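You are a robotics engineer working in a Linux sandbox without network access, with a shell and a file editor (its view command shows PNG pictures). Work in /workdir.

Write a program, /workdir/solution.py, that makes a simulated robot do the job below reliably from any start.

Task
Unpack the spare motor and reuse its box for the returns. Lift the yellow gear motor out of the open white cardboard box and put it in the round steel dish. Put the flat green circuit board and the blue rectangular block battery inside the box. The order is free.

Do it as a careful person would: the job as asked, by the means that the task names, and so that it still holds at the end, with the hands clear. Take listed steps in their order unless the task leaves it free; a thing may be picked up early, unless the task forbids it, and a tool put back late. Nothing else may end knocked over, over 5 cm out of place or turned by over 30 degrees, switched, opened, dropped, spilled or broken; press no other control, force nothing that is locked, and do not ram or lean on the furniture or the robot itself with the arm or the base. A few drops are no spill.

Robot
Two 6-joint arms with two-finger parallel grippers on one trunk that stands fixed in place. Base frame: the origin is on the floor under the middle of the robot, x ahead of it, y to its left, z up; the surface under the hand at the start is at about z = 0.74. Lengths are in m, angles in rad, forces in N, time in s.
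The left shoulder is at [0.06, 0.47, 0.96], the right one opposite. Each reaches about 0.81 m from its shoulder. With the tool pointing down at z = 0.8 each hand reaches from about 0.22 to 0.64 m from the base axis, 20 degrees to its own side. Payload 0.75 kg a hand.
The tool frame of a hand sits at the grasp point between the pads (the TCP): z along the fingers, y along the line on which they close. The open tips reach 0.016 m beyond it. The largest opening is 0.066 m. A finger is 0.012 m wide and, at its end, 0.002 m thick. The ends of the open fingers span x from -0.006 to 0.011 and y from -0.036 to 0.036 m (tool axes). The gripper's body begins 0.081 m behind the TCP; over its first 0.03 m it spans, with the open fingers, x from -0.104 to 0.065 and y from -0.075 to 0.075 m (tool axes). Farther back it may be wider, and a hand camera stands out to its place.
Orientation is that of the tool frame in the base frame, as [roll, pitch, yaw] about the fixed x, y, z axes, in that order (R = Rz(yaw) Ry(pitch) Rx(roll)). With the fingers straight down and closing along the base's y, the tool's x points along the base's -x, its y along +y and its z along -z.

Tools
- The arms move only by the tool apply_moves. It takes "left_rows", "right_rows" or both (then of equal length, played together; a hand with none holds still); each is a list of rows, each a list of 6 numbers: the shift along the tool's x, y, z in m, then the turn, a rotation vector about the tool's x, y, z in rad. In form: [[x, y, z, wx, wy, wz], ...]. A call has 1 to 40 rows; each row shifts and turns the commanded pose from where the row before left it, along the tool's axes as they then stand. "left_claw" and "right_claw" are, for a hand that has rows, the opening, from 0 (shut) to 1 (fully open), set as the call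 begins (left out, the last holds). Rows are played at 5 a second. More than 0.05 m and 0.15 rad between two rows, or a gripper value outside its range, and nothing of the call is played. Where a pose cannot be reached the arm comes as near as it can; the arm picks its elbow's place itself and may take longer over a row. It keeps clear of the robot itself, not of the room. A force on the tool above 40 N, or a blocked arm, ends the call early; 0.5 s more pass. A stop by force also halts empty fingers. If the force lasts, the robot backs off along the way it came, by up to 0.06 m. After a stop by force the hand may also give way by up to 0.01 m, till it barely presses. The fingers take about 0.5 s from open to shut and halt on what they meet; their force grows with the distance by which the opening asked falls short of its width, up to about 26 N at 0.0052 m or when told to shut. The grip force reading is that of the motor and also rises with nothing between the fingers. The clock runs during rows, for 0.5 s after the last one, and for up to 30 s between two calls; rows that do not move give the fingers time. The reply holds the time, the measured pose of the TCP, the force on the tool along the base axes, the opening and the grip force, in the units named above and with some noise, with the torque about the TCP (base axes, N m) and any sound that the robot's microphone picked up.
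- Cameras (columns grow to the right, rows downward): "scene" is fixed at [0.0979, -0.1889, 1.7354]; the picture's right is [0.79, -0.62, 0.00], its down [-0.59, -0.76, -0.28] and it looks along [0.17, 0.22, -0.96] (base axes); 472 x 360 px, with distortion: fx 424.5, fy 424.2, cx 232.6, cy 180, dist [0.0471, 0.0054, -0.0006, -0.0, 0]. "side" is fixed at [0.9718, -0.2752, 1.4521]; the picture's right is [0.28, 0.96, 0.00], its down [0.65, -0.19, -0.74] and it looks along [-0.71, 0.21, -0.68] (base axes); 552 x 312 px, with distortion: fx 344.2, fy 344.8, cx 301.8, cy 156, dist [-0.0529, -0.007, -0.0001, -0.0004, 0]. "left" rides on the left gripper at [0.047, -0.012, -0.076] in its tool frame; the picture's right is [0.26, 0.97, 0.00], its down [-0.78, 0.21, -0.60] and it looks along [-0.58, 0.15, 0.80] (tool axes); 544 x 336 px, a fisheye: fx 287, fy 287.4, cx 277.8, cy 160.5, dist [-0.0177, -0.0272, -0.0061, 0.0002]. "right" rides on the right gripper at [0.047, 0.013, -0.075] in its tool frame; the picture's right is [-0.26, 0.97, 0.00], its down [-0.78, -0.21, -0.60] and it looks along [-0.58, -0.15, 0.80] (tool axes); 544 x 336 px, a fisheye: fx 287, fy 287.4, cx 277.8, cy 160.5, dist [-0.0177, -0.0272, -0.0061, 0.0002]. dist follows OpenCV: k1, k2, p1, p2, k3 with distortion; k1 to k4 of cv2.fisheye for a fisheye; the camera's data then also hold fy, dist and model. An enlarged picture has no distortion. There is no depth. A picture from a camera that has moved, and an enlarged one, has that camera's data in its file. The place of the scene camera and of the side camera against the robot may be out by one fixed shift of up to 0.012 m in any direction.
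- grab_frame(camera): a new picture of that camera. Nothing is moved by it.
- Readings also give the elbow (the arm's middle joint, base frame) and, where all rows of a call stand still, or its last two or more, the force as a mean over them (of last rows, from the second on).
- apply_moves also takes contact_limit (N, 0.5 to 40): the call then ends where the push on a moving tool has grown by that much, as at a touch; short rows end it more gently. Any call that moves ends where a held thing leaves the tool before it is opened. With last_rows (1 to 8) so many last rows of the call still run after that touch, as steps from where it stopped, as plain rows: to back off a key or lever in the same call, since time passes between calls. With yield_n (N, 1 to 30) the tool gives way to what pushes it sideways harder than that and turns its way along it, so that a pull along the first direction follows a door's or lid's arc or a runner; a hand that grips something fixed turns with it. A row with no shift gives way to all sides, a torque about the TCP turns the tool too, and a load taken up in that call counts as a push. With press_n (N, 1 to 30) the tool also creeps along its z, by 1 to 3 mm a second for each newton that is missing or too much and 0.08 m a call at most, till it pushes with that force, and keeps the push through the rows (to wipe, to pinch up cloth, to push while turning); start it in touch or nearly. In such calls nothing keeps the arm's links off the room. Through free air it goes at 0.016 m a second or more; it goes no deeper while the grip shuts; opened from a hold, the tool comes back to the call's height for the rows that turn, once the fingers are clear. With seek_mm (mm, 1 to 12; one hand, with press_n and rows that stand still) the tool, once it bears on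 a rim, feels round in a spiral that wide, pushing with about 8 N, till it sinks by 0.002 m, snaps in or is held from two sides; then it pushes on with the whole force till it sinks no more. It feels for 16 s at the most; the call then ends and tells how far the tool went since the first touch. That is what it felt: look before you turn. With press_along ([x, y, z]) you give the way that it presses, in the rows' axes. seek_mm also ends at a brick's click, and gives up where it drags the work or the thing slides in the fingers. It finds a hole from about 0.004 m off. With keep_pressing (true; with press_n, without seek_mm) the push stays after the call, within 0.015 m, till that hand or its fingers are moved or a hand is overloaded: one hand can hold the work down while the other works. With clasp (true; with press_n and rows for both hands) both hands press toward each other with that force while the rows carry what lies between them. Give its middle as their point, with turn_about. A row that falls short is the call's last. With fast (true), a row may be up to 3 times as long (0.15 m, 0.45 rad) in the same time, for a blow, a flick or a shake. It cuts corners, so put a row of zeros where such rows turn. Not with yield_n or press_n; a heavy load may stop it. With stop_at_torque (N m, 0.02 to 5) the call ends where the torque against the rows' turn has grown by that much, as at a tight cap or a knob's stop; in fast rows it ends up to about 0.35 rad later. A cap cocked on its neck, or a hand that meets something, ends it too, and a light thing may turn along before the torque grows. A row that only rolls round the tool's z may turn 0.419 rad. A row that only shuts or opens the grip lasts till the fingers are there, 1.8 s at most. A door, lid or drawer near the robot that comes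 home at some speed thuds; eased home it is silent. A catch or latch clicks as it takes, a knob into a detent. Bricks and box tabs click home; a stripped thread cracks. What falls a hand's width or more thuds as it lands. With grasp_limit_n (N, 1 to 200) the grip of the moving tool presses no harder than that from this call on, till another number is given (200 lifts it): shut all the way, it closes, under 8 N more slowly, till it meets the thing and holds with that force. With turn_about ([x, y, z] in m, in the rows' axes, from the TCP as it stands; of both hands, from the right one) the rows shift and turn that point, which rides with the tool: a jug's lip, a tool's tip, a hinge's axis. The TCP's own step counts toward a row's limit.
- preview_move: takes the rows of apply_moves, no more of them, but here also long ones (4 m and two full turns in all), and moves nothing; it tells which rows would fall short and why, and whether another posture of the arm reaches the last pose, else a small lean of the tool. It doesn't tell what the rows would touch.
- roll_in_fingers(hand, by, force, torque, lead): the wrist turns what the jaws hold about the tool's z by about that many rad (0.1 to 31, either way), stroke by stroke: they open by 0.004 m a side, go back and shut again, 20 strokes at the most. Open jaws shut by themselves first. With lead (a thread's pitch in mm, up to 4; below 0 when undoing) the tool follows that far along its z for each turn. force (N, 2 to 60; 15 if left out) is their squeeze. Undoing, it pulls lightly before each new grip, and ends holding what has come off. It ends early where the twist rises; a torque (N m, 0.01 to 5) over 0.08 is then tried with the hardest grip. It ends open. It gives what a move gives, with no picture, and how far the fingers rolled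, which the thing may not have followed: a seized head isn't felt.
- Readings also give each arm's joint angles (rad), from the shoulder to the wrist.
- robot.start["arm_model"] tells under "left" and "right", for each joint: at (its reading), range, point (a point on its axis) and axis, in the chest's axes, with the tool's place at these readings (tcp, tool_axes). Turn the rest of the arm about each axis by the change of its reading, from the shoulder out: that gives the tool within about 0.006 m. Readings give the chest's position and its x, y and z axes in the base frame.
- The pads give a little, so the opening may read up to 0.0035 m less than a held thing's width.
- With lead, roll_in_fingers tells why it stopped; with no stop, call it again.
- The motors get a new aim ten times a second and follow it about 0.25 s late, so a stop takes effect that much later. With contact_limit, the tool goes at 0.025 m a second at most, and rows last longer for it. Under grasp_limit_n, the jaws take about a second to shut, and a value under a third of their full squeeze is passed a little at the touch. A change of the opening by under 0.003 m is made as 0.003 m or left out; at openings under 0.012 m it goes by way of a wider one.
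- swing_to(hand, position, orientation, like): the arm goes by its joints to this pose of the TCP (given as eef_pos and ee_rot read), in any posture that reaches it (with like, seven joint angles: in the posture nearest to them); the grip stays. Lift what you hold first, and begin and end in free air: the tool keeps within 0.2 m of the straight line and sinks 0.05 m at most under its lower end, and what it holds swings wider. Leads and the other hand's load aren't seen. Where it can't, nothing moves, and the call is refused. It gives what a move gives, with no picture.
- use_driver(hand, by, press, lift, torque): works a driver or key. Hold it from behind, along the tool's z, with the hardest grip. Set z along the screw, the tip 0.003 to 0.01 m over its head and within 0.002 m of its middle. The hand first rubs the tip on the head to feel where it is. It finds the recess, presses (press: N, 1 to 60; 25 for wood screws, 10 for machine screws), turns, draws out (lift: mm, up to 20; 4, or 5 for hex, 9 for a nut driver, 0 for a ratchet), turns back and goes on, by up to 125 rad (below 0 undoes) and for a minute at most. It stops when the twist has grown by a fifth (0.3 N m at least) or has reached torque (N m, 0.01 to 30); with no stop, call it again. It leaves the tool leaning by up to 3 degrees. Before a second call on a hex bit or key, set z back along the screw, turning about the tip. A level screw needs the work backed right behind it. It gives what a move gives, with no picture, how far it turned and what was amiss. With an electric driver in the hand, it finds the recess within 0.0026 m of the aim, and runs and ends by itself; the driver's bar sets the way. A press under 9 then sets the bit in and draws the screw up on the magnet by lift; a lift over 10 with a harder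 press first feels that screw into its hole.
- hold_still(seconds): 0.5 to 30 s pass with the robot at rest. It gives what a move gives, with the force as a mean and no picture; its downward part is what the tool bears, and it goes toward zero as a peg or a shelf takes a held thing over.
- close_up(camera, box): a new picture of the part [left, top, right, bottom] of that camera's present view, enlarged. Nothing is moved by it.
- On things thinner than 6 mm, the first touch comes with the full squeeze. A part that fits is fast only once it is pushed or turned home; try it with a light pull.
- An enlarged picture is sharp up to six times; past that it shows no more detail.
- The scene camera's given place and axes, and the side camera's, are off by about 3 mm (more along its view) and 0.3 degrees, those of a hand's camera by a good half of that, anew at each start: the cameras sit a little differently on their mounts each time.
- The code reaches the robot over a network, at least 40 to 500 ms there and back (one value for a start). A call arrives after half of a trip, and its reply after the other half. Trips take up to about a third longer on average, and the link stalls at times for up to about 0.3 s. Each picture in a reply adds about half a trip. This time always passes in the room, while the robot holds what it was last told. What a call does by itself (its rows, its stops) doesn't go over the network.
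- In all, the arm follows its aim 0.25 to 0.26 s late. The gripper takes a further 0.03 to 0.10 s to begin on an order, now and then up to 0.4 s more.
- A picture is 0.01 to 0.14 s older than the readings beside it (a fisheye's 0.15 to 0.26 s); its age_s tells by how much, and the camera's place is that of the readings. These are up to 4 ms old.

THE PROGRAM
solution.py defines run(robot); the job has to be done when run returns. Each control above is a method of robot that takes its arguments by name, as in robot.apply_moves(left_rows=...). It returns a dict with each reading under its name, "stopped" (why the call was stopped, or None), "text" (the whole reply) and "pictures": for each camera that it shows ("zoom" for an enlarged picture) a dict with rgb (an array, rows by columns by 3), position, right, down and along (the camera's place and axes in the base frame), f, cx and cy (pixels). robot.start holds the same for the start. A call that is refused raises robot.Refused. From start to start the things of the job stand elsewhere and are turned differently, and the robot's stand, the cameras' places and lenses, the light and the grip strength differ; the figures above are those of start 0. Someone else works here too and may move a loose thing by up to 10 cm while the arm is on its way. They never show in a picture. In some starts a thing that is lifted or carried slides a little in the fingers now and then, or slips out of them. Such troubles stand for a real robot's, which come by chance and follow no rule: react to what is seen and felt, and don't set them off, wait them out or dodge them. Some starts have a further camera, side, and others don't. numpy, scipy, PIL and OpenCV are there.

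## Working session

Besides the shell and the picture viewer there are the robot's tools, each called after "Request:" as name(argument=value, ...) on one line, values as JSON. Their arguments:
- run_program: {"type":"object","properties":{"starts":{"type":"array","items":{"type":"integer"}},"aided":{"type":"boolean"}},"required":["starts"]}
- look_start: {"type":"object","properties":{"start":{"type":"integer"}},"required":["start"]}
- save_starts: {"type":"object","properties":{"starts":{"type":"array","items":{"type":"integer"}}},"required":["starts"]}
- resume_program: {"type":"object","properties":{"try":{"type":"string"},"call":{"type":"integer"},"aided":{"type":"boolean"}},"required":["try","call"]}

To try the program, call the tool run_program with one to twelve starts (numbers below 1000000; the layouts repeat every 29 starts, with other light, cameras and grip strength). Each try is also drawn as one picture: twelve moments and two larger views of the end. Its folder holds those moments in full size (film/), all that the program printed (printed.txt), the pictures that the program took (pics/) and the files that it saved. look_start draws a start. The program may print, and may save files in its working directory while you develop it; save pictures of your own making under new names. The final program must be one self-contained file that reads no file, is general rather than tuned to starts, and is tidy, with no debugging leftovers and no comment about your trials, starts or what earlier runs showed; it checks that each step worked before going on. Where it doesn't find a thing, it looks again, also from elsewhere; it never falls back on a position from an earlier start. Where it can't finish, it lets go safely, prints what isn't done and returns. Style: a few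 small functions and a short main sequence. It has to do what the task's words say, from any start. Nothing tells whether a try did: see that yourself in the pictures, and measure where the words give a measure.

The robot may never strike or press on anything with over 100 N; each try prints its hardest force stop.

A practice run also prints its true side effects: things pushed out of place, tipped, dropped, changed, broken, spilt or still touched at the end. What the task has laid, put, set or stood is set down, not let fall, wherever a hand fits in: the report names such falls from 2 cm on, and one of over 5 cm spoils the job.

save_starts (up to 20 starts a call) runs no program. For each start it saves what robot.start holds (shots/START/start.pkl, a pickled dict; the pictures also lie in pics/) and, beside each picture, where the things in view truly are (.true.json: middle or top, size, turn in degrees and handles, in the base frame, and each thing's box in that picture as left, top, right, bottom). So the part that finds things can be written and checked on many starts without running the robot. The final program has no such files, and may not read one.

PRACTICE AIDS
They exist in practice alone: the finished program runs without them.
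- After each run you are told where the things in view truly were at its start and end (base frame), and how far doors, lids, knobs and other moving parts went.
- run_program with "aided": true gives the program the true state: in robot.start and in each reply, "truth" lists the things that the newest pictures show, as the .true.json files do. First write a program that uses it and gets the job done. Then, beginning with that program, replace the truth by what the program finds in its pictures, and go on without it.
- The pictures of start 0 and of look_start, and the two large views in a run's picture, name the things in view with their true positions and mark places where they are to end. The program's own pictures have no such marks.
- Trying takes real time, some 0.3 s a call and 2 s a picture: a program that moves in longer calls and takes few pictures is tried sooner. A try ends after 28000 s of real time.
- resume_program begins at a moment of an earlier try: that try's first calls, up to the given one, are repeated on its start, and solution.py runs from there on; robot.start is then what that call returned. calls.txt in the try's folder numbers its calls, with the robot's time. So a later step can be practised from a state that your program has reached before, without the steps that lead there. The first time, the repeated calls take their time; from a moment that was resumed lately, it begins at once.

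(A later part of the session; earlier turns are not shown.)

Request:
run_program(starts=[173,174,175,176,177,178,179,180,181,182,183,185], aided=true)

```text
start 173: the program ran to its end; ended at 304 s after 194 calls; force stops 0; side effects: none; picture: runs/045_start173/film.png
truly, at the start (base frame, m): gear motor middle [0.269, 0.119, 0.766], turned 37.0 degrees; parts dish top [0.349, 0.377, 0.754], turned -24.0 degrees; blinker kit board middle [0.636, 0.145, 0.746], turned -113.0 degrees; spares box middle [0.266, 0.119, 0.788], turned 37.0 degrees; block battery middle [0.404, -0.072, 0.764], turned -73.0 degrees; foam pad middle [0.266, 0.119, 0.748], turned 37.0 degrees; red probe middle [0.478, -0.015, 0.745], turned -90.0 degrees; green rechargeable cell middle [0.496, 0.1, 0.748], turned -90.0 degrees; black probe middle [0.52, -0.015, 0.745], turned -90.0 degrees; orange rechargeable cell middle [0.511, 0.1, 0.748], turned -90.0 degrees; blue rechargeable cell middle [0.526, 0.1, 0.748], turned -90.0 degrees; cell tray middle [0.52, 0.1, 0.744], turned -90.0 degrees; purple rechargeable cell middle [0.541, 0.1, 0.748], turned -90.0 degrees; red test lead middle [0.49, -0.194, 0.746]; black test lead middle [0.552, -0.128, 0.746]; steel parts dish middle [0.349, 0.377, 0.761], turned -24.0 degrees
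truly, at the end (base frame, m): gear motor middle [0.36, 0.383, 0.766], turned 73.0 degrees; parts dish top [0.349, 0.377, 0.754], turned -24.0 degrees; blinker kit board middle [0.265, 0.113, 0.755], turned -52.0 degrees; spares box middle [0.267, 0.122, 0.788], turned 37.0 degrees; block battery middle [0.297, 0.129, 0.757], turned -57.0 degrees; steel parts dish middle [0.349, 0.377, 0.761], turned -24.0 degrees; spares box lid middle [0.33, -0.3, 0.744], turned -90.0 degrees; soldering iron middle [0.506, 0.336, 0.78], turned -90.0 degrees; supply lead plug middle [0.513, 0.569, 0.768], turned -90.0 degrees; LED lamp board middle [0.505, 0.55, 0.749], turned -90.0 degrees; iron stand middle [0.505, 0.322, 0.763], turned -90.0 degrees; push switch bin middle [0.57, -0.477, 0.765], turned -90.0 degrees
truly, parts that move: switch plunger slides from 0 (shut) to 2 (open) mm: -0 at the start, -0 to -0 on the way, -0 at the end; motor axle turns from 0 (shut) to 360 (open) degrees: -0 at the start, -0 to -0 on the way, -0 at the end; meter dial turns from 0 (shut) to 270 (open) degrees: 0 at the start, 0 to 0 on the way, 0 at the end; voltage dial turns from 0 (shut) to 270 (open) degrees: 0 at the start, 0 to 0 on the way, 0 at the end; heat dial turns from 0 (shut) to 270 (open) degrees: 0 at the start, 0 to 0 on the way, 0 at the end; fan power key slides from 0 (shut) to 2 (open) mm: -0 at the start, -0 to -0 on the way, -0 at the end

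start 174: the program ran to its end; ended at 257 s after 178 calls; force stops 0; side effects: none; picture: runs/045_start174/film.png
truly, at the start (base frame, m): gear motor middle [0.383, -0.118, 0.766], turned 173.0 degrees; parts dish top [0.278, 0.113, 0.754], turned -13.0 degrees; blinker kit board middle [0.621, -0.073, 0.746], turned -120.0 degrees; spares box middle [0.385, -0.12, 0.788], turned 173.0 degrees; block battery middle [0.303, -0.242, 0.764], turned 82.0 degrees; steel parts dish middle [0.278, 0.113, 0.761], turned -13.0 degrees; foam pad middle [0.385, -0.12, 0.748], turned 173.0 degrees; red probe middle [0.478, -0.215, 0.745], turned -90.0 degrees; black probe middle [0.52, -0.215, 0.745], turned -90.0 degrees; green rechargeable cell middle [0.496, -0.1, 0.748], turned -90.0 degrees; orange rechargeable cell middle [0.511, -0.1, 0.748], turned -90.0 degrees; soldering iron middle [0.506, 0.136, 0.78], turned -90.0 degrees; blue rechargeable cell middle [0.526, -0.1, 0.748], turned -90.0 degrees; cell tray middle [0.52, -0.1, 0.744], turned -90.0 degrees; purple rechargeable cell middle [0.541, -0.1, 0.748], turned -90.0 degrees; black test lead plug middle [0.56, -0.38, 0.779], turned -90.0 degrees
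truly, at the end (base frame, m): gear motor middle [0.273, 0.116, 0.766], turned -123.0 degrees; parts dish top [0.278, 0.113, 0.754], turned -13.0 degrees; blinker kit board middle [0.388, -0.123, 0.756], turned -101.0 degrees; spares box middle [0.386, -0.121, 0.788], turned 173.0 degrees; block battery middle [0.378, -0.126, 0.785], turned 81.0 degrees; spares box lid middle [0.33, -0.5, 0.744], turned -90.0 degrees; microfibre cloth middle [0.339, 0.658, 0.761], its own corners [[0.384, 0.761, 0.743], [0.42, 0.645, 0.743], [0.289, 0.528, 0.743], [0.339, 0.717, 0.804]], 28% lying open; nail brush middle [0.5, 0.52, 0.757], turned -80.0 degrees; supply lead plug middle [0.513, 0.369, 0.768], turned -90.0 degrees; red test lead middle [0.49, -0.394, 0.746]; LED lamp board middle [0.505, 0.35, 0.749], turned -90.0 degrees; red test lead plug middle [0.56, -0.41, 0.779], turned -90.0 degrees; black test lead plug middle [0.56, -0.38, 0.779], turned -90.0 degrees
truly, parts that move: voltage dial turns from 0 (shut) to 270 (open) degrees: 0 at the start, 0 to 0 on the way, 0 at the end; heat dial turns from 0 (shut) to 270 (open) degrees: 0 at the start, 0 to 0 on the way, 0 at the end; motor axle turns from 0 (shut) to 360 (open) degrees: -0 at the start, -0 to -0 on the way, -0 at the end

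start 175: the program ran to its end; ended at 311 s after 194 calls; force stops 0; side effects: none; picture: runs/045_start175/film.png
truly, at the start (base frame, m): gear motor middle [0.373, 0.009, 0.766], turned 19.0 degrees; parts dish top [0.342, 0.34, 0.754], turned -94.0 degrees; blinker kit board middle [0.618, 0.055, 0.746], turned 28.0 degrees; spares box middle [0.37, 0.01, 0.788], turned 19.0 degrees; block battery middle [0.387, -0.262, 0.764], turned -138.0 degrees; foam pad middle [0.37, 0.01, 0.748], turned 19.0 degrees; steel parts dish middle [0.342, 0.34, 0.761], turned -94.0 degrees; red probe middle [0.478, -0.115, 0.745], turned -90.0 degrees; soldering iron middle [0.506, 0.236, 0.78], turned -90.0 degrees; green rechargeable cell middle [0.496, 0.0, 0.748], turned -90.0 degrees; iron stand middle [0.505, 0.222, 0.763], turned -90.0 degrees; black probe middle [0.52, -0.115, 0.745], turned -90.0 degrees; orange rechargeable cell middle [0.511, 0.0, 0.748], turned -90.0 degrees; blue rechargeable cell middle [0.526, 0.0, 0.748], turned -90.0 degrees; cell tray middle [0.52, 0.0, 0.744], turned -90.0 degrees; purple rechargeable cell middle [0.541, 0.0, 0.748], turned -90.0 degrees
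truly, at the end (base frame, m): gear motor middle [0.355, 0.342, 0.766], turned 60.0 degrees; parts dish top [0.342, 0.34, 0.754], turned -94.0 degrees; blinker kit board middle [0.373, 0.005, 0.755], turned -69.0 degrees; spares box middle [0.371, 0.011, 0.788], turned 19.0 degrees; block battery middle [0.373, 0.003, 0.785], turned -72.0 degrees; spares box lid middle [0.33, -0.4, 0.744], turned -90.0 degrees; steel parts dish middle [0.342, 0.34, 0.761], turned -94.0 degrees; supply lead plug middle [0.513, 0.469, 0.768], turned -90.0 degrees; LED lamp board middle [0.505, 0.45, 0.749], turned -90.0 degrees; nail brush middle [0.5, 0.62, 0.757], turned -80.0 degrees; microfibre cloth middle [0.339, 0.758, 0.761], its own corners [[0.384, 0.861, 0.743], [0.42, 0.745, 0.743], [0.289, 0.628, 0.743], [0.339, 0.817, 0.804]], 28% lying open
truly, parts that move: meter dial turns from 0 (shut) to 270 (open) degrees: 0 at the start, 0 to 0 on the way, 0 at the end; motor axle turns from 0 (shut) to 360 (open) degrees: -0 at the start, -0 to -0 on the way, -0 at the end; voltage dial turns from 0 (shut) to 270 (open) degrees: 0 at the start, 0 to 0 on the way, 0 at the end; heat dial turns from 0 (shut) to 270 (open) degrees: 0 at the start, 0 to 0 on the way, 0 at the end; fan power key slides from 0 (shut) to 2 (open) mm: -0 at the start, -0 to -0 on the way, -0 at the end

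start 176: the program ran to its end; ended at 253 s after 154 calls; force stops 0; side effects: none; picture: runs/045_start176/film.png
truly, at the start (base frame, m): gear motor middle [0.358, -0.091, 0.766], turned 38.0 degrees; parts dish top [0.302, 0.16, 0.754], turned 164.0 degrees; blinker kit board middle [0.506, 0.026, 0.746], turned -163.0 degrees; spares box middle [0.355, -0.091, 0.788], turned 38.0 degrees; block battery middle [0.335, -0.269, 0.764], turned 24.0 degrees; steel parts dish middle [0.302, 0.16, 0.761], turned 164.0 degrees; black test lead plug middle [0.56, -0.33, 0.779], turned -90.0 degrees; red test lead plug middle [0.56, -0.36, 0.779], turned -90.0 degrees; soldering iron middle [0.506, 0.186, 0.78], turned -90.0 degrees; red test lead middle [0.49, -0.344, 0.746]; red probe middle [0.478, -0.165, 0.745], turned -90.0 degrees; black test lead middle [0.552, -0.278, 0.746]; foam pad middle [0.355, -0.091, 0.748], turned 38.0 degrees; iron stand middle [0.505, 0.172, 0.763], turned -90.0 degrees; meter dial middle [0.61, -0.345, 0.778], turned to 0.0 degrees (shut 0.0, open 270.0); black probe middle [0.52, -0.165, 0.745], turned -90.0 degrees
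truly, at the end (base frame, m): gear motor middle [0.29, 0.159, 0.766], turned -116.0 degrees; parts dish top [0.302, 0.16, 0.754], turned 164.0 degrees; blinker kit board middle [0.357, -0.089, 0.753], turned -52.0 degrees; spares box middle [0.355, -0.092, 0.788], turned 38.0 degrees; block battery middle [0.329, -0.108, 0.76], turned 127.0 degrees; spares box lid middle [0.33, -0.45, 0.744], turned -90.0 degrees; microfibre cloth middle [0.339, 0.708, 0.761], its own corners [[0.384, 0.811, 0.743], [0.42, 0.695, 0.743], [0.289, 0.578, 0.743], [0.339, 0.767, 0.804]], 28% lying open; supply lead plug middle [0.513, 0.419, 0.768], turned -90.0 degrees; nail brush middle [0.5, 0.57, 0.757], turned -80.0 degrees; LED lamp board middle [0.505, 0.4, 0.749], turned -90.0 degrees; red test lead middle [0.49, -0.344, 0.746]; motor axle middle [0.267, 0.157, 0.763], turned to -0.0 degrees (shut 0.0, open 360.0); red test lead plug middle [0.56, -0.36, 0.779], turned -90.0 degrees
truly, parts that move: meter dial turns from 0 (shut) to 270 (open) degrees: 0 at the start, 0 to 0 on the way, 0 at the end; voltage dial turns from 0 (shut) to 270 (open) degrees: 0 at the start, 0 to 0 on the way, 0 at the end; motor axle turns from 0 (shut) to 360 (open) degrees: -0 at the start, -0 to -0 on the way, -0 at the end

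start 177: the program ran to its end; ended at 260 s after 176 calls; force stops 0; side effects: none; picture: runs/045_start177/film.png
truly, at the start (base frame, m): gear motor middle [0.323, -0.001, 0.766], turned -1.0 degrees; parts dish top [0.303, 0.241, 0.754], turned -83.0 degrees; blinker kit board middle [0.611, -0.053, 0.746], turned 73.0 degrees; spares box middle [0.32, 0.001, 0.788], turned -1.0 degrees; block battery middle [0.344, -0.254, 0.764], turned -87.0 degrees; steel parts dish middle [0.303, 0.241, 0.761], turned -83.0 degrees; red probe middle [0.478, -0.215, 0.745], turned -90.0 degrees; soldering iron middle [0.506, 0.136, 0.78], turned -90.0 degrees; foam pad middle [0.32, 0.001, 0.748], turned -1.0 degrees; black probe middle [0.52, -0.215, 0.745], turned -90.0 degrees; green rechargeable cell middle [0.496, -0.1, 0.748], turned -90.0 degrees; orange rechargeable cell middle [0.511, -0.1, 0.748], turned -90.0 degrees; iron stand middle [0.505, 0.122, 0.763], turned -90.0 degrees; blue rechargeable cell middle [0.526, -0.1, 0.748], turned -90.0 degrees; cell tray middle [0.52, -0.1, 0.744], turned -90.0 degrees; purple rechargeable cell middle [0.541, -0.1, 0.748], turned -90.0 degrees
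truly, at the end (base frame, m): gear motor middle [0.308, 0.241, 0.766], turned 36.0 degrees; parts dish top [0.303, 0.241, 0.754], turned -83.0 degrees; blinker kit board middle [0.326, -0.001, 0.755], turned 90.0 degrees; spares box middle [0.322, 0.001, 0.788], turned -1.0 degrees; block battery middle [0.325, 0.001, 0.786], turned -91.0 degrees; spares box lid middle [0.33, -0.5, 0.744], turned -90.0 degrees; microfibre cloth middle [0.339, 0.658, 0.761], its own corners [[0.384, 0.761, 0.743], [0.42, 0.645, 0.743], [0.289, 0.528, 0.743], [0.339, 0.717, 0.804]], 28% lying open; steel parts dish middle [0.303, 0.241, 0.761], turned -83.0 degrees; red test lead middle [0.49, -0.394, 0.746]; nail brush middle [0.5, 0.52, 0.757], turned -80.0 degrees; supply lead plug middle [0.513, 0.369, 0.768], turned -90.0 degrees; red test lead plug middle [0.56, -0.41, 0.779], turned -90.0 degrees; black test lead plug middle [0.56, -0.38, 0.779], turned -90.0 degrees; LED lamp board middle [0.505, 0.35, 0.749], turned -90.0 degrees
truly, parts that move: voltage dial turns from 0 (shut) to 270 (open) degrees: 0 at the start, 0 to 0 on the way, 0 at the end; heat dial turns from 0 (shut) to 270 (open) degrees: 0 at the start, 0 to 0 on the way, 0 at the end; motor axle turns from 0 (shut) to 360 (open) degrees: -0 at the start, -0 to -0 on the way, -0 at the end; fan power key slides from 0 (shut) to 2 (open) mm: -0 at the start, -0 to -0 on the way, -0 at the end

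start 178: the program ran to its end; ended at 251 s after 155 calls; force stops 0; side effects: none; picture: runs/045_start178/film.png
truly, at the start (base frame, m): gear motor middle [0.27, -0.114, 0.766], turned -16.0 degrees; parts dish top [0.272, 0.09, 0.754], turned -129.0 degrees; blinker kit board middle [0.52, -0.035, 0.746], turned -90.0 degrees; spares box middle [0.268, -0.111, 0.788], turned -16.0 degrees; block battery middle [0.343, -0.247, 0.764], turned -23.0 degrees; steel parts dish middle [0.272, 0.09, 0.761], turned -129.0 degrees; soldering iron middle [0.456, 0.136, 0.78], turned -90.0 degrees; motor axle middle [0.276, -0.136, 0.763], turned to -0.0 degrees (shut 0.0, open 360.0); red probe middle [0.428, -0.215, 0.745], turned -90.0 degrees; iron stand middle [0.455, 0.122, 0.763], turned -90.0 degrees; green rechargeable cell middle [0.446, -0.1, 0.748], turned -90.0 degrees; foam pad middle [0.268, -0.111, 0.748], turned -16.0 degrees; orange rechargeable cell middle [0.461, -0.1, 0.748], turned -90.0 degrees; black probe middle [0.47, -0.215, 0.745], turned -90.0 degrees; blue rechargeable cell middle [0.476, -0.1, 0.748], turned -90.0 degrees; cell tray middle [0.47, -0.1, 0.744], turned -90.0 degrees
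truly, at the end (base frame, m): gear motor middle [0.264, 0.09, 0.766], turned -87.0 degrees; parts dish top [0.272, 0.09, 0.754], turned -129.0 degrees; blinker kit board middle [0.274, -0.109, 0.755], turned -107.0 degrees; spares box middle [0.27, -0.111, 0.788], turned -17.0 degrees; block battery middle [0.271, -0.114, 0.786], turned 73.0 degrees; spares box lid middle [0.28, -0.5, 0.744], turned -90.0 degrees; microfibre cloth middle [0.289, 0.658, 0.761], its own corners [[0.334, 0.761, 0.743], [0.37, 0.645, 0.743], [0.239, 0.528, 0.743], [0.289, 0.717, 0.804]], 28% lying open; nail brush middle [0.45, 0.52, 0.757], turned -80.0 degrees; supply lead plug middle [0.463, 0.369, 0.768], turned -90.0 degrees; red test lead middle [0.44, -0.394, 0.746]; red test lead plug middle [0.51, -0.41, 0.779], turned -90.0 degrees; black test lead plug middle [0.51, -0.38, 0.779], turned -90.0 degrees; LED lamp board middle [0.455, 0.35, 0.749], turned -90.0 degrees; cross screwdriver middle [0.525, 0.5, 0.755], turned -86.0 degrees; meter dial middle [0.56, -0.395, 0.778], turned to 0.0 degrees (shut 0.0, open 270.0); black test lead middle [0.502, -0.328, 0.746]
truly, parts that move: motor axle turns from 0 (shut) to 360 (open) degrees: -0 at the start, -0 to -0 on the way, -0 at the end; meter dial turns from 0 (shut) to 270 (open) degrees: 0 at the start, 0 to 0 on the way, 0 at the end; supply power key slides from 0 (shut) to 2 (open) mm: -0 at the start, -0 to -0 on the way, -0 at the end; voltage dial turns from 0 (shut) to 270 (open) degrees: 0 at the start, 0 to 0 on the way, 0 at the end; heat dial turns from 0 (shut) to 270 (open) degrees: 0 at the start, 0 to 0 on the way, 0 at the end; fan power key slides from 0 (shut) to 2 (open) mm: -0 at the start, -0 to -0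 on the way, -0 at the end

start 179: the program ran to its end; ended at 256 s after 177 calls; force stops 0; side effects: none; picture: runs/045_start179/film.png
truly, at the start (base frame, m): gear motor middle [0.301, -0.03, 0.766], turned -89.0 degrees; parts dish top [0.283, 0.261, 0.754], turned -173.0 degrees; blinker kit board middle [0.587, 0.05, 0.746], turned 107.0 degrees; spares box middle [0.303, -0.027, 0.788], turned -89.0 degrees; block battery middle [0.366, -0.296, 0.764], turned 38.0 degrees; motor axle middle [0.281, -0.042, 0.763], turned to -0.0 degrees (shut 0.0, open 360.0); steel parts dish middle [0.283, 0.261, 0.761], turned -173.0 degrees; red probe middle [0.428, -0.115, 0.745], turned -90.0 degrees; foam pad middle [0.303, -0.027, 0.748], turned -89.0 degrees; soldering iron middle [0.456, 0.236, 0.78], turned -90.0 degrees; black probe middle [0.47, -0.115, 0.745], turned -90.0 degrees; iron stand middle [0.455, 0.222, 0.763], turned -90.0 degrees; green rechargeable cell middle [0.446, 0.0, 0.748], turned -90.0 degrees; black test lead plug middle [0.51, -0.28, 0.779], turned -90.0 degrees; red test lead middle [0.44, -0.294, 0.746]; black test lead middle [0.502, -0.228, 0.746]
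truly, at the end (base frame, m): gear motor middle [0.272, 0.271, 0.766], turned -134.0 degrees; parts dish top [0.283, 0.261, 0.754], turned -173.0 degrees; blinker kit board middle [0.306, -0.027, 0.757], turned -180.0 degrees; spares box middle [0.303, -0.027, 0.788], turned -89.0 degrees; block battery middle [0.293, 0.009, 0.772], turned 1.0 degrees; spares box lid middle [0.28, -0.4, 0.744], turned -90.0 degrees; motor axle middle [0.25, 0.276, 0.763], turned to -0.0 degrees (shut 0.0, open 360.0); LED lamp board middle [0.455, 0.45, 0.749], turned -90.0 degrees; steel parts dish middle [0.283, 0.261, 0.761], turned -173.0 degrees; red test lead middle [0.44, -0.294, 0.746]; microfibre cloth middle [0.289, 0.758, 0.761], its own corners [[0.334, 0.861, 0.743], [0.37, 0.745, 0.743], [0.239, 0.628, 0.743], [0.289, 0.817, 0.804]], 28% lying open; red test lead plug middle [0.51, -0.31, 0.779], turned -90.0 degrees; soldering iron middle [0.456, 0.236, 0.78], turned -90.0 degrees; supply lead middle [0.532, 0.439, 0.76]; push switch bin middle [0.52, -0.577, 0.765], turned -90.0 degrees; black test lead plug middle [0.51, -0.28, 0.779], turned -90.0 degrees
truly, parts that move: motor axle turns from 0 (shut) to 360 (open) degrees: -0 at the start, -0 to -0 on the way, -0 at the end; switch plunger slides from 0 (shut) to 2 (open) mm: -0 at the start, -0 to -0 on the way, -0 at the end; voltage dial turns from 0 (shut) to 270 (open) degrees: 0 at the start, 0 to 0 on the way, 0 at the end; supply power key slides from 0 (shut) to 2 (open) mm: -0 at the start, -0 to -0 on the way, -0 at the end; meter dial turns from 0 (shut) to 270 (open) degrees: 0 at the start, 0 to 0 on the way, 0 at the end; heat dial turns from 0 (shut) to 270 (open) degrees: 0 at the start, 0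 to 0 on the way, 0 at the end; fan power key slides from 0 (shut) to 2 (open) mm: -0 at the start, -0 to -0 on the way, -0 at the end; station power key slides from 0 (shut) to 2 (open) mm: -0 at the start, -0 to -0 on the way, -0 at the end

start 180: the program ran to its end; ended at 244 s after 153 calls; force stops 0; side effects: none; picture: runs/045_start180/film.png
truly, at the start (base frame, m): gear motor middle [0.322, 0.033, 0.766], turned 44.0 degrees; parts dish top [0.311, 0.296, 0.754], turned -173.0 degrees; blinker kit board middle [0.612, 0.154, 0.746], turned 154.0 degrees; spares box middle [0.319, 0.033, 0.788], turned 44.0 degrees; block battery middle [0.357, -0.151, 0.764], turned 153.0 degrees; foam pad middle [0.319, 0.033, 0.748], turned 44.0 degrees; red probe middle [0.478, -0.015, 0.745], turned -90.0 degrees; black probe middle [0.52, -0.015, 0.745], turned -90.0 degrees; red test lead middle [0.49, -0.194, 0.746]; black test lead plug middle [0.56, -0.18, 0.779], turned -90.0 degrees; green rechargeable cell middle [0.496, 0.1, 0.748], turned -90.0 degrees; black test lead middle [0.552, -0.128, 0.746]; orange rechargeable cell middle [0.511, 0.1, 0.748], turned -90.0 degrees; red test lead plug middle [0.56, -0.21, 0.779], turned -90.0 degrees; blue rechargeable cell middle [0.526, 0.1, 0.748], turned -90.0 degrees; cell tray middle [0.52, 0.1, 0.744], turned -90.0 degrees
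truly, at the end (base frame, m): gear motor middle [0.324, 0.294, 0.766], turned 48.0 degrees; parts dish top [0.311, 0.296, 0.754], turned -173.0 degrees; blinker kit board middle [0.312, 0.023, 0.753], turned 123.0 degrees; spares box middle [0.319, 0.033, 0.788], turned 44.0 degrees; block battery middle [0.349, 0.044, 0.758], turned -50.0 degrees; steel parts dish middle [0.311, 0.296, 0.761], turned -173.0 degrees; spares box lid middle [0.33, -0.3, 0.744], turned -90.0 degrees; soldering iron middle [0.506, 0.336, 0.78], turned -90.0 degrees; supply lead plug middle [0.513, 0.569, 0.768], turned -90.0 degrees; LED lamp board middle [0.505, 0.55, 0.749], turned -90.0 degrees; iron stand middle [0.505, 0.322, 0.763], turned -90.0 degrees
truly, parts that move: switch plunger slides from 0 (shut) to 2 (open) mm: -0 at the start, -0 to -0 on the way, -0 at the end; motor axle turns from 0 (shut) to 360 (open) degrees: -0 at the start, -0 to -0 on the way, -0 at the end; meter dial turns from 0 (shut) to 270 (open) degrees: 0 at the start, 0 to 0 on the way, 0 at the end; fan rotor turns from 0 (shut) to 360 (open) degrees: 0 at the start, 0 to 0 on the way, 0 at the end; fan power key slides from 0 (shut) to 2 (open) mm: -0 at the start, -0 to -0 on the way, -0 at the end

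start 181: the program ran to its end; ended at 208 s after 150 calls; force stops 0; side effects: none; picture: runs/045_start181/film.png
truly, at the start (base frame, m): gear motor middle [0.309, -0.092, 0.766], turned -154.0 degrees; parts dish top [0.263, 0.114, 0.754], turned 178.0 degrees; blinker kit board middle [0.599, -0.091, 0.746], turned -10.0 degrees; spares box middle [0.312, -0.093, 0.788], turned -154.0 degrees; block battery middle [0.249, -0.245, 0.764], turned 64.0 degrees; soldering iron middle [0.456, 0.086, 0.78], turned -90.0 degrees; steel parts dish middle [0.263, 0.114, 0.761], turned 178.0 degrees; iron stand middle [0.455, 0.072, 0.763], turned -90.0 degrees; red probe middle [0.428, -0.265, 0.745], turned -90.0 degrees; tin of brass wool middle [0.54, 0.065, 0.755], turned -90.0 degrees; foam pad middle [0.312, -0.093, 0.748], turned -154.0 degrees; iron cord middle [0.533, 0.175, 0.751]; black probe middle [0.47, -0.265, 0.745], turned -90.0 degrees; green rechargeable cell middle [0.446, -0.15, 0.748], turned -90.0 degrees; reel of solder middle [0.557, 0.0, 0.755], turned 150.0 degrees; orange rechargeable cell middle [0.461, -0.15, 0.748], turned -90.0 degrees
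truly, at the end (base frame, m): gear motor middle [0.264, 0.115, 0.766], turned 86.0 degrees; parts dish top [0.263, 0.114, 0.754], turned 178.0 degrees; blinker kit board middle [0.314, -0.087, 0.753], turned 120.0 degrees; spares box middle [0.31, -0.095, 0.788], turned -155.0 degrees; block battery middle [0.282, -0.105, 0.759], turned 111.0 degrees; microfibre cloth middle [0.289, 0.608, 0.761], its own corners [[0.334, 0.711, 0.743], [0.37, 0.595, 0.743], [0.239, 0.478, 0.743], [0.289, 0.667, 0.804]], 28% lying open; spares box lid middle [0.28, -0.55, 0.744], turned -90.0 degrees; nail brush middle [0.45, 0.47, 0.757], turned -80.0 degrees; red test lead middle [0.44, -0.444, 0.746]; red test lead plug middle [0.51, -0.46, 0.779], turned -90.0 degrees; black test lead plug middle [0.51, -0.43, 0.779], turned -90.0 degrees; supply lead plug middle [0.463, 0.319, 0.768], turned -90.0 degrees; LED lamp board middle [0.455, 0.3, 0.749], turned -90.0 degrees; red probe middle [0.428, -0.265, 0.745], turned -90.0 degrees; cross screwdriver middle [0.525, 0.45, 0.755], turned -86.0 degrees; black test lead middle [0.502, -0.378, 0.746]
truly, parts that move: supply power key slides from 0 (shut) to 2 (open) mm: -0 at the start, -0 to -0 on the way, -0 at the end; voltage dial turns from 0 (shut) to 270 (open) degrees: 0 at the start, 0 to 0 on the way, 0 at the end; station power key slides from 0 (shut) to 2 (open) mm: -0 at the start, -0 to -0 on the way, -0 at the end; motor axle turns from 0 (shut) to 360 (open) degrees: -0 at the start, -0 to -0 on the way, -0 at the end; fan power key slides from 0 (shut) to 2 (open) mm: -0 at the start, -0 to -0 on the way, -0 at the end; heat dial turns from 0 (shut) to 270 (open) degrees: 0 at the start, 0 to 0 on the way, 0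 at the end

start 182: the program ran to its end; ended at 333 s after 193 calls; force stops 0; side effects: foam pad was pushed out of place; picture: runs/045_start182/film.png
truly, at the start (base frame, m): gear motor middle [0.317, -0.064, 0.766], turned -161.0 degrees; parts dish top [0.287, 0.143, 0.754], turned 69.0 degrees; blinker kit board middle [0.621, -0.062, 0.746], turned 163.0 degrees; spares box middle [0.32, -0.065, 0.788], turned -161.0 degrees; block battery middle [0.411, -0.326, 0.764], turned -106.0 degrees; steel parts dish middle [0.287, 0.143, 0.761], turned 69.0 degrees; soldering iron middle [0.506, 0.136, 0.78], turned -90.0 degrees; motor axle middle [0.299, -0.049, 0.763], turned to -0.0 degrees (shut 0.0, open 360.0); red probe middle [0.478, -0.215, 0.745], turned -90.0 degrees; iron stand middle [0.505, 0.122, 0.763], turned -90.0 degrees; foam pad middle [0.32, -0.065, 0.748], turned -161.0 degrees; black test lead plug middle [0.56, -0.38, 0.779], turned -90.0 degrees; black probe middle [0.52, -0.215, 0.745], turned -90.0 degrees; red test lead plug middle [0.56, -0.41, 0.779], turned -90.0 degrees; red test lead middle [0.49, -0.394, 0.746]; black test lead middle [0.552, -0.328, 0.746]
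truly, at the end (base frame, m): gear motor middle [0.285, 0.154, 0.778], turned -152.0 degrees; parts dish top [0.287, 0.143, 0.754], turned 69.0 degrees; blinker kit board middle [0.318, -0.06, 0.748], turned -71.0 degrees; spares box middle [0.319, -0.061, 0.788], turned -161.0 degrees; block battery middle [0.348, -0.055, 0.759], turned -73.0 degrees; spares box lid middle [0.33, -0.5, 0.744], turned -90.0 degrees; microfibre cloth middle [0.339, 0.658, 0.761], its own corners [[0.384, 0.761, 0.743], [0.42, 0.645, 0.743], [0.289, 0.528, 0.743], [0.339, 0.717, 0.804]], 28% lying open; nail brush middle [0.5, 0.52, 0.757], turned -80.0 degrees; red test lead middle [0.49, -0.394, 0.746]; supply lead plug middle [0.513, 0.369, 0.768], turned -90.0 degrees; motor axle middle [0.265, 0.165, 0.775], turned to -0.0 degrees (shut 0.0, open 360.0); red test lead plug middle [0.56, -0.41, 0.779], turned -90.0 degrees; LED lamp board middle [0.505, 0.35, 0.749], turned -90.0 degrees; black test lead plug middle [0.56, -0.38, 0.779], turned -90.0 degrees
truly, parts that move: motor axle turns from 0 (shut) to 360 (open) degrees: -0 at the start, -0 to -0 on the way, -0 at the end; meter dial turns from 0 (shut) to 270 (open) degrees: 0 at the start, 0 to 0 on the way, 0 at the end; fan power key slides from 0 (shut) to 2 (open) mm: -0 at the start, -0 to -0 on the way, -0 at the end

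start 183: the program ran to its end; ended at 270 s after 164 calls; force stops 0; side effects: none; picture: runs/045_start183/film.png
truly, at the start (base frame, m): gear motor middle [0.392, -0.043, 0.766], turned -114.0 degrees; parts dish top [0.531, 0.136, 0.754], turned -117.0 degrees; blinker kit board middle [0.629, -0.295, 0.746], turned -52.0 degrees; spares box middle [0.395, -0.042, 0.788], turned -114.0 degrees; block battery middle [0.244, -0.124, 0.764], turned 117.0 degrees; black probe middle [0.428, -0.308, 0.745], turned -135.0 degrees; red probe middle [0.398, -0.278, 0.745], turned -135.0 degrees; black test lead plug middle [0.34, -0.453, 0.779], turned -135.0 degrees; clear glass fuse middle [0.465, -0.387, 0.743], turned -126.0 degrees; black test lead middle [0.37, -0.41, 0.746]; red-dotted reject chip middle [0.523, -0.361, 0.75], turned -135.0 degrees; red test lead plug middle [0.318, -0.474, 0.779], turned -135.0 degrees; sooty glass fuse middle [0.479, -0.402, 0.743], turned -117.0 degrees; orange rechargeable cell middle [0.502, -0.22, 0.748], turned -135.0 degrees; green rechargeable cell middle [0.492, -0.209, 0.748], turned -135.0 degrees; blue rechargeable cell middle [0.513, -0.23, 0.748], turned -135.0 degrees
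truly, at the end (base frame, m): gear motor middle [0.525, 0.141, 0.766], turned -132.0 degrees; parts dish top [0.531, 0.136, 0.754], turned -117.0 degrees; blinker kit board middle [0.397, -0.033, 0.753], turned 155.0 degrees; spares box middle [0.397, -0.037, 0.788], turned -113.0 degrees; block battery middle [0.386, -0.065, 0.76], turned -22.0 degrees; red test lead plug middle [0.318, -0.474, 0.779], turned -135.0 degrees; black test lead plug middle [0.34, -0.453, 0.779], turned -135.0 degrees; meter dial middle [0.364, -0.499, 0.778], turned to 0.0 degrees (shut 0.0, open 270.0); red test lead middle [0.28, -0.413, 0.746]; multimeter middle [0.371, -0.506, 0.758], turned -135.0 degrees; black test lead middle [0.37, -0.41, 0.746]; new carbon filter middle [0.271, -0.599, 0.745], turned -135.0 degrees; push switch middle [0.14, -0.647, 0.774], turned -46.0 degrees; push switch middle [0.15, -0.661, 0.775], turned -123.0 degrees; push switch middle [0.127, -0.661, 0.779], turned 135.0 degrees; push switch middle [0.138, -0.661, 0.774], turned -54.0 degrees
truly, parts that move: meter dial turns from 0 (shut) to 270 (open) degrees: 0 at the start, 0 to 0 on the way, 0 at the end; switch plunger slides from 0 (shut) to 2 (open) mm: -0 at the start, -0 to -0 on the way, -0 at the end; motor axle turns from 0 (shut) to 360 (open) degrees: -0 at the start, -0 to -0 on the way, -0 at the end; front case latch turns from 0 (shut) to 178 (open) degrees: 178 at the start, 178 to 178 on the way, 178 at the end; kitchen scale tare button slides from 0 (shut) to 2 (open) mm: -0 at the start, -0 to -0 on the way, -0 at the end; fan power key slides from 0 (shut) to 2 (open) mm: -0 at the start, -0 to -0 on the way, -0 at the end; fan rotor turns from 0 (shut) to 360 (open)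 degrees: 0 at the start, 0 to 0 on the way, 0 at the end

start 185: the program ran to its end; ended at 275 s after 173 calls; force stops 0; side effects: none; picture: runs/045_start185/film.png
truly, at the start (base frame, m): gear motor middle [0.373, -0.022, 0.766], turned 33.0 degrees; parts dish top [0.282, 0.245, 0.754], turned -71.0 degrees; blinker kit board middle [0.57, 0.015, 0.746], turned -90.0 degrees; spares box middle [0.37, -0.022, 0.788], turned 33.0 degrees; block battery middle [0.367, -0.196, 0.764], turned 0.0 degrees; soldering iron middle [0.506, 0.186, 0.78], turned -90.0 degrees; steel parts dish middle [0.282, 0.245, 0.761], turned -71.0 degrees; iron stand middle [0.505, 0.172, 0.763], turned -90.0 degrees; motor axle middle [0.395, -0.032, 0.763], turned to -0.0 degrees (shut 0.0, open 360.0); foam pad middle [0.37, -0.022, 0.748], turned 33.0 degrees; tin of brass wool middle [0.59, 0.165, 0.755], turned -90.0 degrees; red probe middle [0.478, -0.165, 0.745], turned -90.0 degrees; iron cord middle [0.583, 0.275, 0.751]; supply lead plug middle [0.513, 0.419, 0.768], turned -90.0 degrees; LED lamp board middle [0.505, 0.4, 0.749], turned -90.0 degrees; green rechargeable cell middle [0.496, -0.05, 0.748], turned -90.0 degrees
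truly, at the end (base frame, m): gear motor middle [0.287, 0.245, 0.766], turned 44.0 degrees; parts dish top [0.282, 0.245, 0.754], turned -71.0 degrees; blinker kit board middle [0.37, -0.023, 0.755], turned -53.0 degrees; spares box middle [0.369, -0.022, 0.788], turned 34.0 degrees; block battery middle [0.366, -0.021, 0.786], turned 125.0 degrees; spares box lid middle [0.33, -0.45, 0.744], turned -90.0 degrees; steel parts dish middle [0.282, 0.245, 0.761], turned -71.0 degrees; microfibre cloth middle [0.339, 0.708, 0.761], its own corners [[0.384, 0.811, 0.743], [0.42, 0.695, 0.743], [0.289, 0.578, 0.743], [0.339, 0.767, 0.804]], 28% lying open; supply lead plug middle [0.513, 0.419, 0.768], turned -90.0 degrees; nail brush middle [0.5, 0.57, 0.757], turned -80.0 degrees; LED lamp board middle [0.505, 0.4, 0.749], turned -90.0 degrees; red test lead middle [0.49, -0.344, 0.746]
truly, parts that move: motor axle turns from 0 (shut) to 360 (open) degrees: -0 at the start, -0 to -0 on the way, -0 at the end; meter dial turns from 0 (shut) to 270 (open) degrees: 0 at the start, 0 to 0 on the way, 0 at the end; heat dial turns from 0 (shut) to 270 (open) degrees: 0 at the start, 0 to 0 on the way, 0 at the end; fan power key slides from 0 (shut) to 2 (open) mm: -0 at the start, -0 to -0 on the way, -0 at the end
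```

```bash
cd /workdir/dev; grep -c . ../runs/045_start182/dbg.txt; grep -v "look\|rim\|elsewhere\|err box\|err dish\|locate box\|locate dish\|battery\|circuit" ../runs/045_start182/dbg.txt | cut -c1-190 | head -75; python3 ev.py 045_start182; for d in ../runs/045*; do echo $d $(grep TROUBLE $d/dbg.txt | cut -c8-60 | tr '\n' ';'); done
```

```text
231
      1 left to [0.25 0.47 1.08] miss [ 2.7  0.6 -1.9 -0.9  0.1  0.2] [10.8, -1.7, 5.6] 0.066 0.372
      2 right to [ 0.25 -0.47  1.08] miss [ 0.4  0.1 -2.3  0.2 -0.1 -0.2] [11.4, 2.2, 6.6] 0.066 0.372
   locate motor [((0.94), [0.328, -0.062], 'box')]
      err motor [ 17.4 -12.8] 3 true [0.317, -0.064, 0.766] -161.0 0
      12 left to [0.3  0.3  0.95] miss [-7.   2.9  1.8  0.4 -0.  -0.3] [-9.5, 7.4, -2.1] 0.066 0.35
      14 left to [0.33 0.14 0.93] miss [ 4.1  0.8 -0.4 -0.  -0.3  0.9] [-10.0, 12.1, -4.2] 0.066 0.454
      16 left to [0.4  0.17 0.93] miss [-2.  -2.7 -0.6 -0.1  0.  -1.4] [-12.7, 11.1, -2.9] 0.066 0.479
      18 left to [0.25 0.47 1.08] miss [-2.  -2.  -3.7 -0.5  0.9  0.6] [2.3, -1.4, -8.4] 0.066 0.372
      19 right to [ 0.3  -0.3   0.95] miss [-3.5 -3.   3.2 -0.3 -0.2  0.2] [-8.9, -7.4, -1.3] 0.066 0.35
      21 right to [ 0.33 -0.14  0.93] miss [ 3.5  0.5  0.9  0.2 -0.3 -0.3] [-8.0, -12.1, -2.6] 0.066 0.461
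      23 right to [ 0.4  -0.17  0.93] miss [-3.6  2.5  0.1  0.1  0.1  0.7] [-12.3, -9.6, -1.1] 0.066 0.486
ways motor [((1.6), 'left', None), ((2.6), 'right', None), ((3.0), 'right', None), ((7.0), 'left', None)]
      25 right to [ 0.25 -0.47  1.08] miss [ 2.1  2.9 -4.   0.3  1.2 -0.4] [2.3, 1.4, -7.8] 0.066 0.368
      26 left to [ 0.323 -0.046  0.904] miss [ 4.   2.8  0.8  0.9 -1.   0.4] [-11.9, 24.1, -3.3] 0.066 0.562
   locate motor [((0.85), [0.327, -0.06], 'box')]
      err motor [ 14.7 -12.6] -1 true [0.317, -0.064, 0.766] -161.0 0
  grasp 1.6 [0.0003 0.0001 0.0221]
      28 left to [ 0.321 -0.048  0.882] miss [ 3.1 -0.7  4.9 -0.3 -0.7  0.2] [3.6, -5.4, 5.4] 0.066 0.56
   locate motor [((0.84), [0.326, -0.059], 'box')]
      err motor [ 14.6 -11.6] -1 true [0.317, -0.064, 0.766] -161.0 0
  grasp 1.4 [0.0003 0.     0.0221]
      31 left to [ 0.327 -0.062  0.88 ] miss [ 0.1  1.2 -3.4  0.3  0.4 -0.3] [-13.7, 27.3, -2.7] 0.0428 0.575
      32 left to [ 0.327 -0.064  0.863] miss [ 0.8 -2.5  4.5 -0.8 -0.1 -0.1] [2.7, -4.2, 5.6] 0.0428 0.574
      33 left to [ 0.328 -0.066  0.849] miss [-0.3  0.3 -0.5  0.2  0.   0.3] [4.2, -6.2, 5.5] 0.0428 0.574
      34 left to [ 0.329 -0.068  0.835] miss [-0.3 -0.1 -1.   0.1 -0.   0.2] [-0.1, 2.2, 4.1] 0.0428 0.574
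      35 left to [ 0.329 -0.07   0.821] miss [-0.3  0.8  0.2  0.  -0.1  0.2] [-0.5, 1.3, 4.9] 0.0428 0.574
      36 left to [ 0.33  -0.071  0.808] miss [-2.5  2.7 -3.8  0.6  0.5 -0.2] [-11.6, 23.4, 2.7] 0.0428 0.574
      37 left to [ 0.331 -0.073  0.794] miss [-0.1 -1.3  1.4 -0.1  0.1 -0.1] [-6.8, 14.4, 3.9] 0.0428 0.575
      38 left to [ 0.331 -0.075  0.78 ] miss [ 0.8 -0.8  1.6 -0.3 -0.2 -0.2] [-6.2, 13.1, 4.4] 0.0428 0.577
  call 39 stopped in row 3 (left hand): the force on the tool changed by as much as was asked; the commanded pose now lies on the row's line, as far along as the tool got ["stopped in row 3 
  gripped motor 0.0262
  deliver motor 0.0 ideal 0.0 left lean 8 [-0.0012  0.0006  0.0326]
      42 left to [ 0.332 -0.074  0.797] miss [ 1.5 -3.3  4.5 -0.6 -0.3 -0. ] [13.3, -27.1, -6.0] 0.0262 0.575
      43 left to [ 0.33  -0.069  0.836] miss [-0.6  0.9  0.   0.1  0.  -0. ] [11.3, -20.8, -4.8] 0.0262 0.573
      44 left to [ 0.327 -0.063  0.875] miss [-1.1  1.1 -1.1 -0.   0.1  0.2] [7.5, -14.7, -4.2] 0.0262 0.573
      45 left to [ 0.325 -0.058  0.914] miss [-1.3  1.  -4.6  0.5  0.4  0.1] [-1.4, 1.9, -8.8] 0.0262 0.577
      46 left to [0.202 0.107 0.914] miss [ 4.8 -0.5 10.7 -1.  -0.6 -0.3] [7.5, -14.5, -0.6] 0.0262 0.388
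      48 left to [0.286 0.161 0.914] miss [-2.9 -1.6  4.5 -1.  -0.2  0.1] [5.5, -7.9, 1.9] 0.0262 0.382
      49 left to [0.286 0.161 0.914] miss [-0.   0.7  4.8 -0.7 -0.6  0. ] [-4.5, 5.2, 0.4] 0.0262 0.381
      50 left to [0.286 0.161 0.914] miss [-0.3  1.3 -2.4  0.2  0.3 -0.1] [-9.0, 9.0, -2.9] 0.0262 0.381
      51 left to [0.287 0.159 0.898] miss [ 1.9 -1.4  3.2  0.  -0.2 -0.2] [0.6, 1.6, 5.1] 0.0262 0.378
      52 left to [0.288 0.157 0.884] miss [ 0.1 -1.2  1.2 -0.5 -0.2 -0. ] [2.1, -2.7, 6.0] 0.0262 0.375
      53 left to [0.289 0.156 0.871] miss [ 0.6 -0.4  0.7  0.1 -0.2  0.3] [2.1, -2.4, 5.8] 0.0262 0.372
      54 left to [0.29  0.154 0.857] miss [-1.5 -0.9 -0.4 -0.   0.3 -0.3] [0.4, -3.6, 6.2] 0.0262 0.37
      55 left to [0.291 0.153 0.844] miss [ 0.1  1.5 -0.8 -0.1  0.1  0. ] [1.9, -1.6, 6.4] 0.0262 0.369
      56 left to [0.292 0.151 0.83 ] miss [ 0.1  1.7 -1.1  0.3  0.2 -0. ] [-1.1, 4.1, 4.4] 0.0262 0.368
      57 left to [0.293 0.15  0.817] miss [ 0.4  0.6  0.2  0.2 -0.3  0.3] [-0.8, 2.5, 5.5] 0.0262 0.368
      58 left to [0.294 0.148 0.804] miss [-1.6  0.6 -0.3  0.3  0.2 -0.3] [-5.9, 6.1, 4.5] 0.0262 0.368
      59 left to [0.295 0.147 0.79 ] miss [-0.2 -0.4 -0.9 -0.2  0.   0.2] [-2.2, 3.4, 3.5] 0.0262 0.368
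      60 left to [0.296 0.145 0.777] miss [ 0.7  0.2  4.9 -0.3 -0.1  0.2] [-8.3, 10.8, 10.8] 0.0265 0.369
  call 61 stopped in row 2 (left hand): the force on the tool changed by as much as was asked; the commanded pose now lies on the row's line, as far along as the tool got ["stopped in row 2 
      64 left to [0.299 0.145 0.805] miss [-0.6  1.5 -2.1 -0.  -0.1 -0.3] [-0.4, 0.2, -8.7] 0.0462 0.372
      65 left to [0.296 0.149 0.842] miss [-0.1  1.8  0.6  0.1 -0.3 -0. ] [-0.6, 3.5, -10.4] 0.0462 0.373
      66 left to [0.293 0.154 0.879] miss [ 0.6 -1.1 -0.4  0.1  0.1  0.1] [-1.6, 1.0, -9.6] 0.0462 0.377
      67 left to [0.274 0.181 0.904] miss [ 3.5 -3.7  5.5 -0.9 -0.3 -0.1] [8.5, -12.7, -3.2] 0.066 0.356
   inside motor 1.28
      69 left to [0.25 0.47 1.08] miss [-7.   3.9 -3.8 -1.2  0.7  0. ] [1.0, -0.9, -8.6] 0.066 0.37
      70 right to [ 0.525 -0.141  0.905] miss [ 0.2 -3.8  3.7 -0.6 -0.2 -0.3] [-11.7, -9.4, 2.1] 0.066 0.459
      72 right to [ 0.594 -0.092  0.796] miss [ 0.6  2.6  1.9 -0.2 -0.   0.3] [-9.0, -8.1, 5.2] 0.066 0.533
  pull [-0.01 -0.02  0.  ] 0 0.702 1.3
      75 right to [ 0.612 -0.079  0.792] miss [-2.5  2.3 -1.2 -0.1  0.3  0.6] [-20.2, -14.6, 4.7] 0.0439 0.554
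      76 right to [ 0.619 -0.074  0.781] miss [-0.2  0.2  0.   0.   0.3 -0. ] [-21.0, -14.9, 5.1] 0.0439 0.563
      77 right to [ 0.625 -0.07   0.772] miss [ 1.  -0.  -1.3  0.2 -0.3 -0.1] [-21.7, -16.3, 4.9] 0.0439 0.571
      78 right to [ 0.628 -0.068  0.768] miss [ 1.2 -0.4  1.  -0.1 -0.  -0. ] [-22.1, -16.9, 6.4] 0.0439 0.575
      82 right to [ 0.623 -0.083  0.793] miss [ -3.3  -8.1 -24.7  -1.3   1.8  -0.2] [18.0, 15.4, -9.4] 0.0439 0.551
      83 right to [ 0.623 -0.083  0.793] miss [-0.4 -5.2 -7.5 -0.7  0.7 -0.3] [9.3, 6.9, -8.5] 0.0439 0.551
      84 right to [ 0.602 -0.098  0.822] miss [-0.2  0.8  6.2  0.2 -0.2  0.1] [18.0, 13.4, -6.6] 0.0439 0.526
      85 right to [ 0.581 -0.112  0.851] miss [ 0.5  0.  -0.3  0.1 -0.4 -0.2] [17.7, 13.0, -6.1] 0.0439 0.502
      86 right to [ 0.56  -0.127  0.88 ] miss [ 0.1  1.9  2.7  0.2 -0.3  0.5] [14.2, 11.1, -5.9] 0.0439 0.48
      87 right to [ 0.531 -0.15   0.88 ] miss [-1.5  3.4  1.7  0.4  0.1  0.1] [13.3, 11.0, -6.5] 0.066 0.454
      89 right to [ 0.514 -0.115  0.905] miss [-0.  -4.8 17.9  0.7 -1.4 -0.4] [-10.6, -13.1, -0.8] 0.066 0.493
      90 right to [ 0.514 -0.115  0.905] miss [ 0.  -0.4 -1.2 -0.2  0.1 -0.1] [-12.2, -12.9, 0.6] 0.066 0.493
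      92 right to [ 0.583 -0.097  0.796] miss [-2.5  2.2 -0.1 -0.3  0.2  0.1] [-15.8, -13.5, 5.3] 0.066 0.543
  pull [-0.005 -0.005  0.   ] 0.7 0.682 1.4
      95 right to [ 0.605 -0.091  0.79 ] miss [-0.6  1.6  1.   0.2  0.1  0.4] [-19.9, -14.7, 3.4] 0.0439 0.562
045_start182 194
  hold motor@40 w26.2 f22 rel[ 4. -3.  6.]: 48:[ 6. -1.  4.] t1 59:[ 6. -4.  4.] t1 end 62 32s 
  moved board calls 78 79 by 4mm 0deg to [0.625, -0.059, 0.746] 0 hand 18>17mm
  moved board calls 79 80 by 18mm 0deg to [0.616, -0.075, 0.746] 0 hand 17>27mm
  moved board calls 81 82 by 7mm 0deg to [0.613, -0.084, 0.746] 0 hand 18>19mm
  moved board calls 98 99 by 4mm 0deg to [0.617, -0.082, 0.746] 0 hand 21>21mm
  moved board calls 99 100 by 9mm 26deg to [0.614, -0.09, 0.746] 0 hand 21>18mm
  moved board calls 101 102 by 7mm 1deg to [0.61, -0.096, 0.746] 0 hand 17>19mm
  hold board@120 w49.0 f22 rel[ 1. -2. 13.]: 127:[-6.  3. 11.] t22 end 142 33s 
  hold batt@165 w16.7 f22 rel[2. 1. 4.]: 171:[-1.  6.  1.] t3 end 186 31s 
  moved batt calls 187 188 by 4mm 2deg to [0.322, -0.062, 0.779] 1 hand 10>31mm
  moved batt calls 188 189 by 34mm -3deg to [0.348, -0.055, 0.759] 109 hand 30>64mm
  END {'motor': ([0.285, 0.154, 0.778], 0), 'board': ([0.318, -0.06, 0.748], 0), 'box': ([0.319, -0.061, 0.788], 0), 'batt': ([0.348, -0.055, 0.759], 109), 'dish': ([0.287, 0.143, 0.761], 0)}
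../runs/045_start173
../runs/045_start174
../runs/045_start175
../runs/045_start176
../runs/045_start177
../runs/045_start178
../runs/045_start179
../runs/045_start180
../runs/045_start181
../runs/045_start182
../runs/045_start183
../runs/045_start185
```

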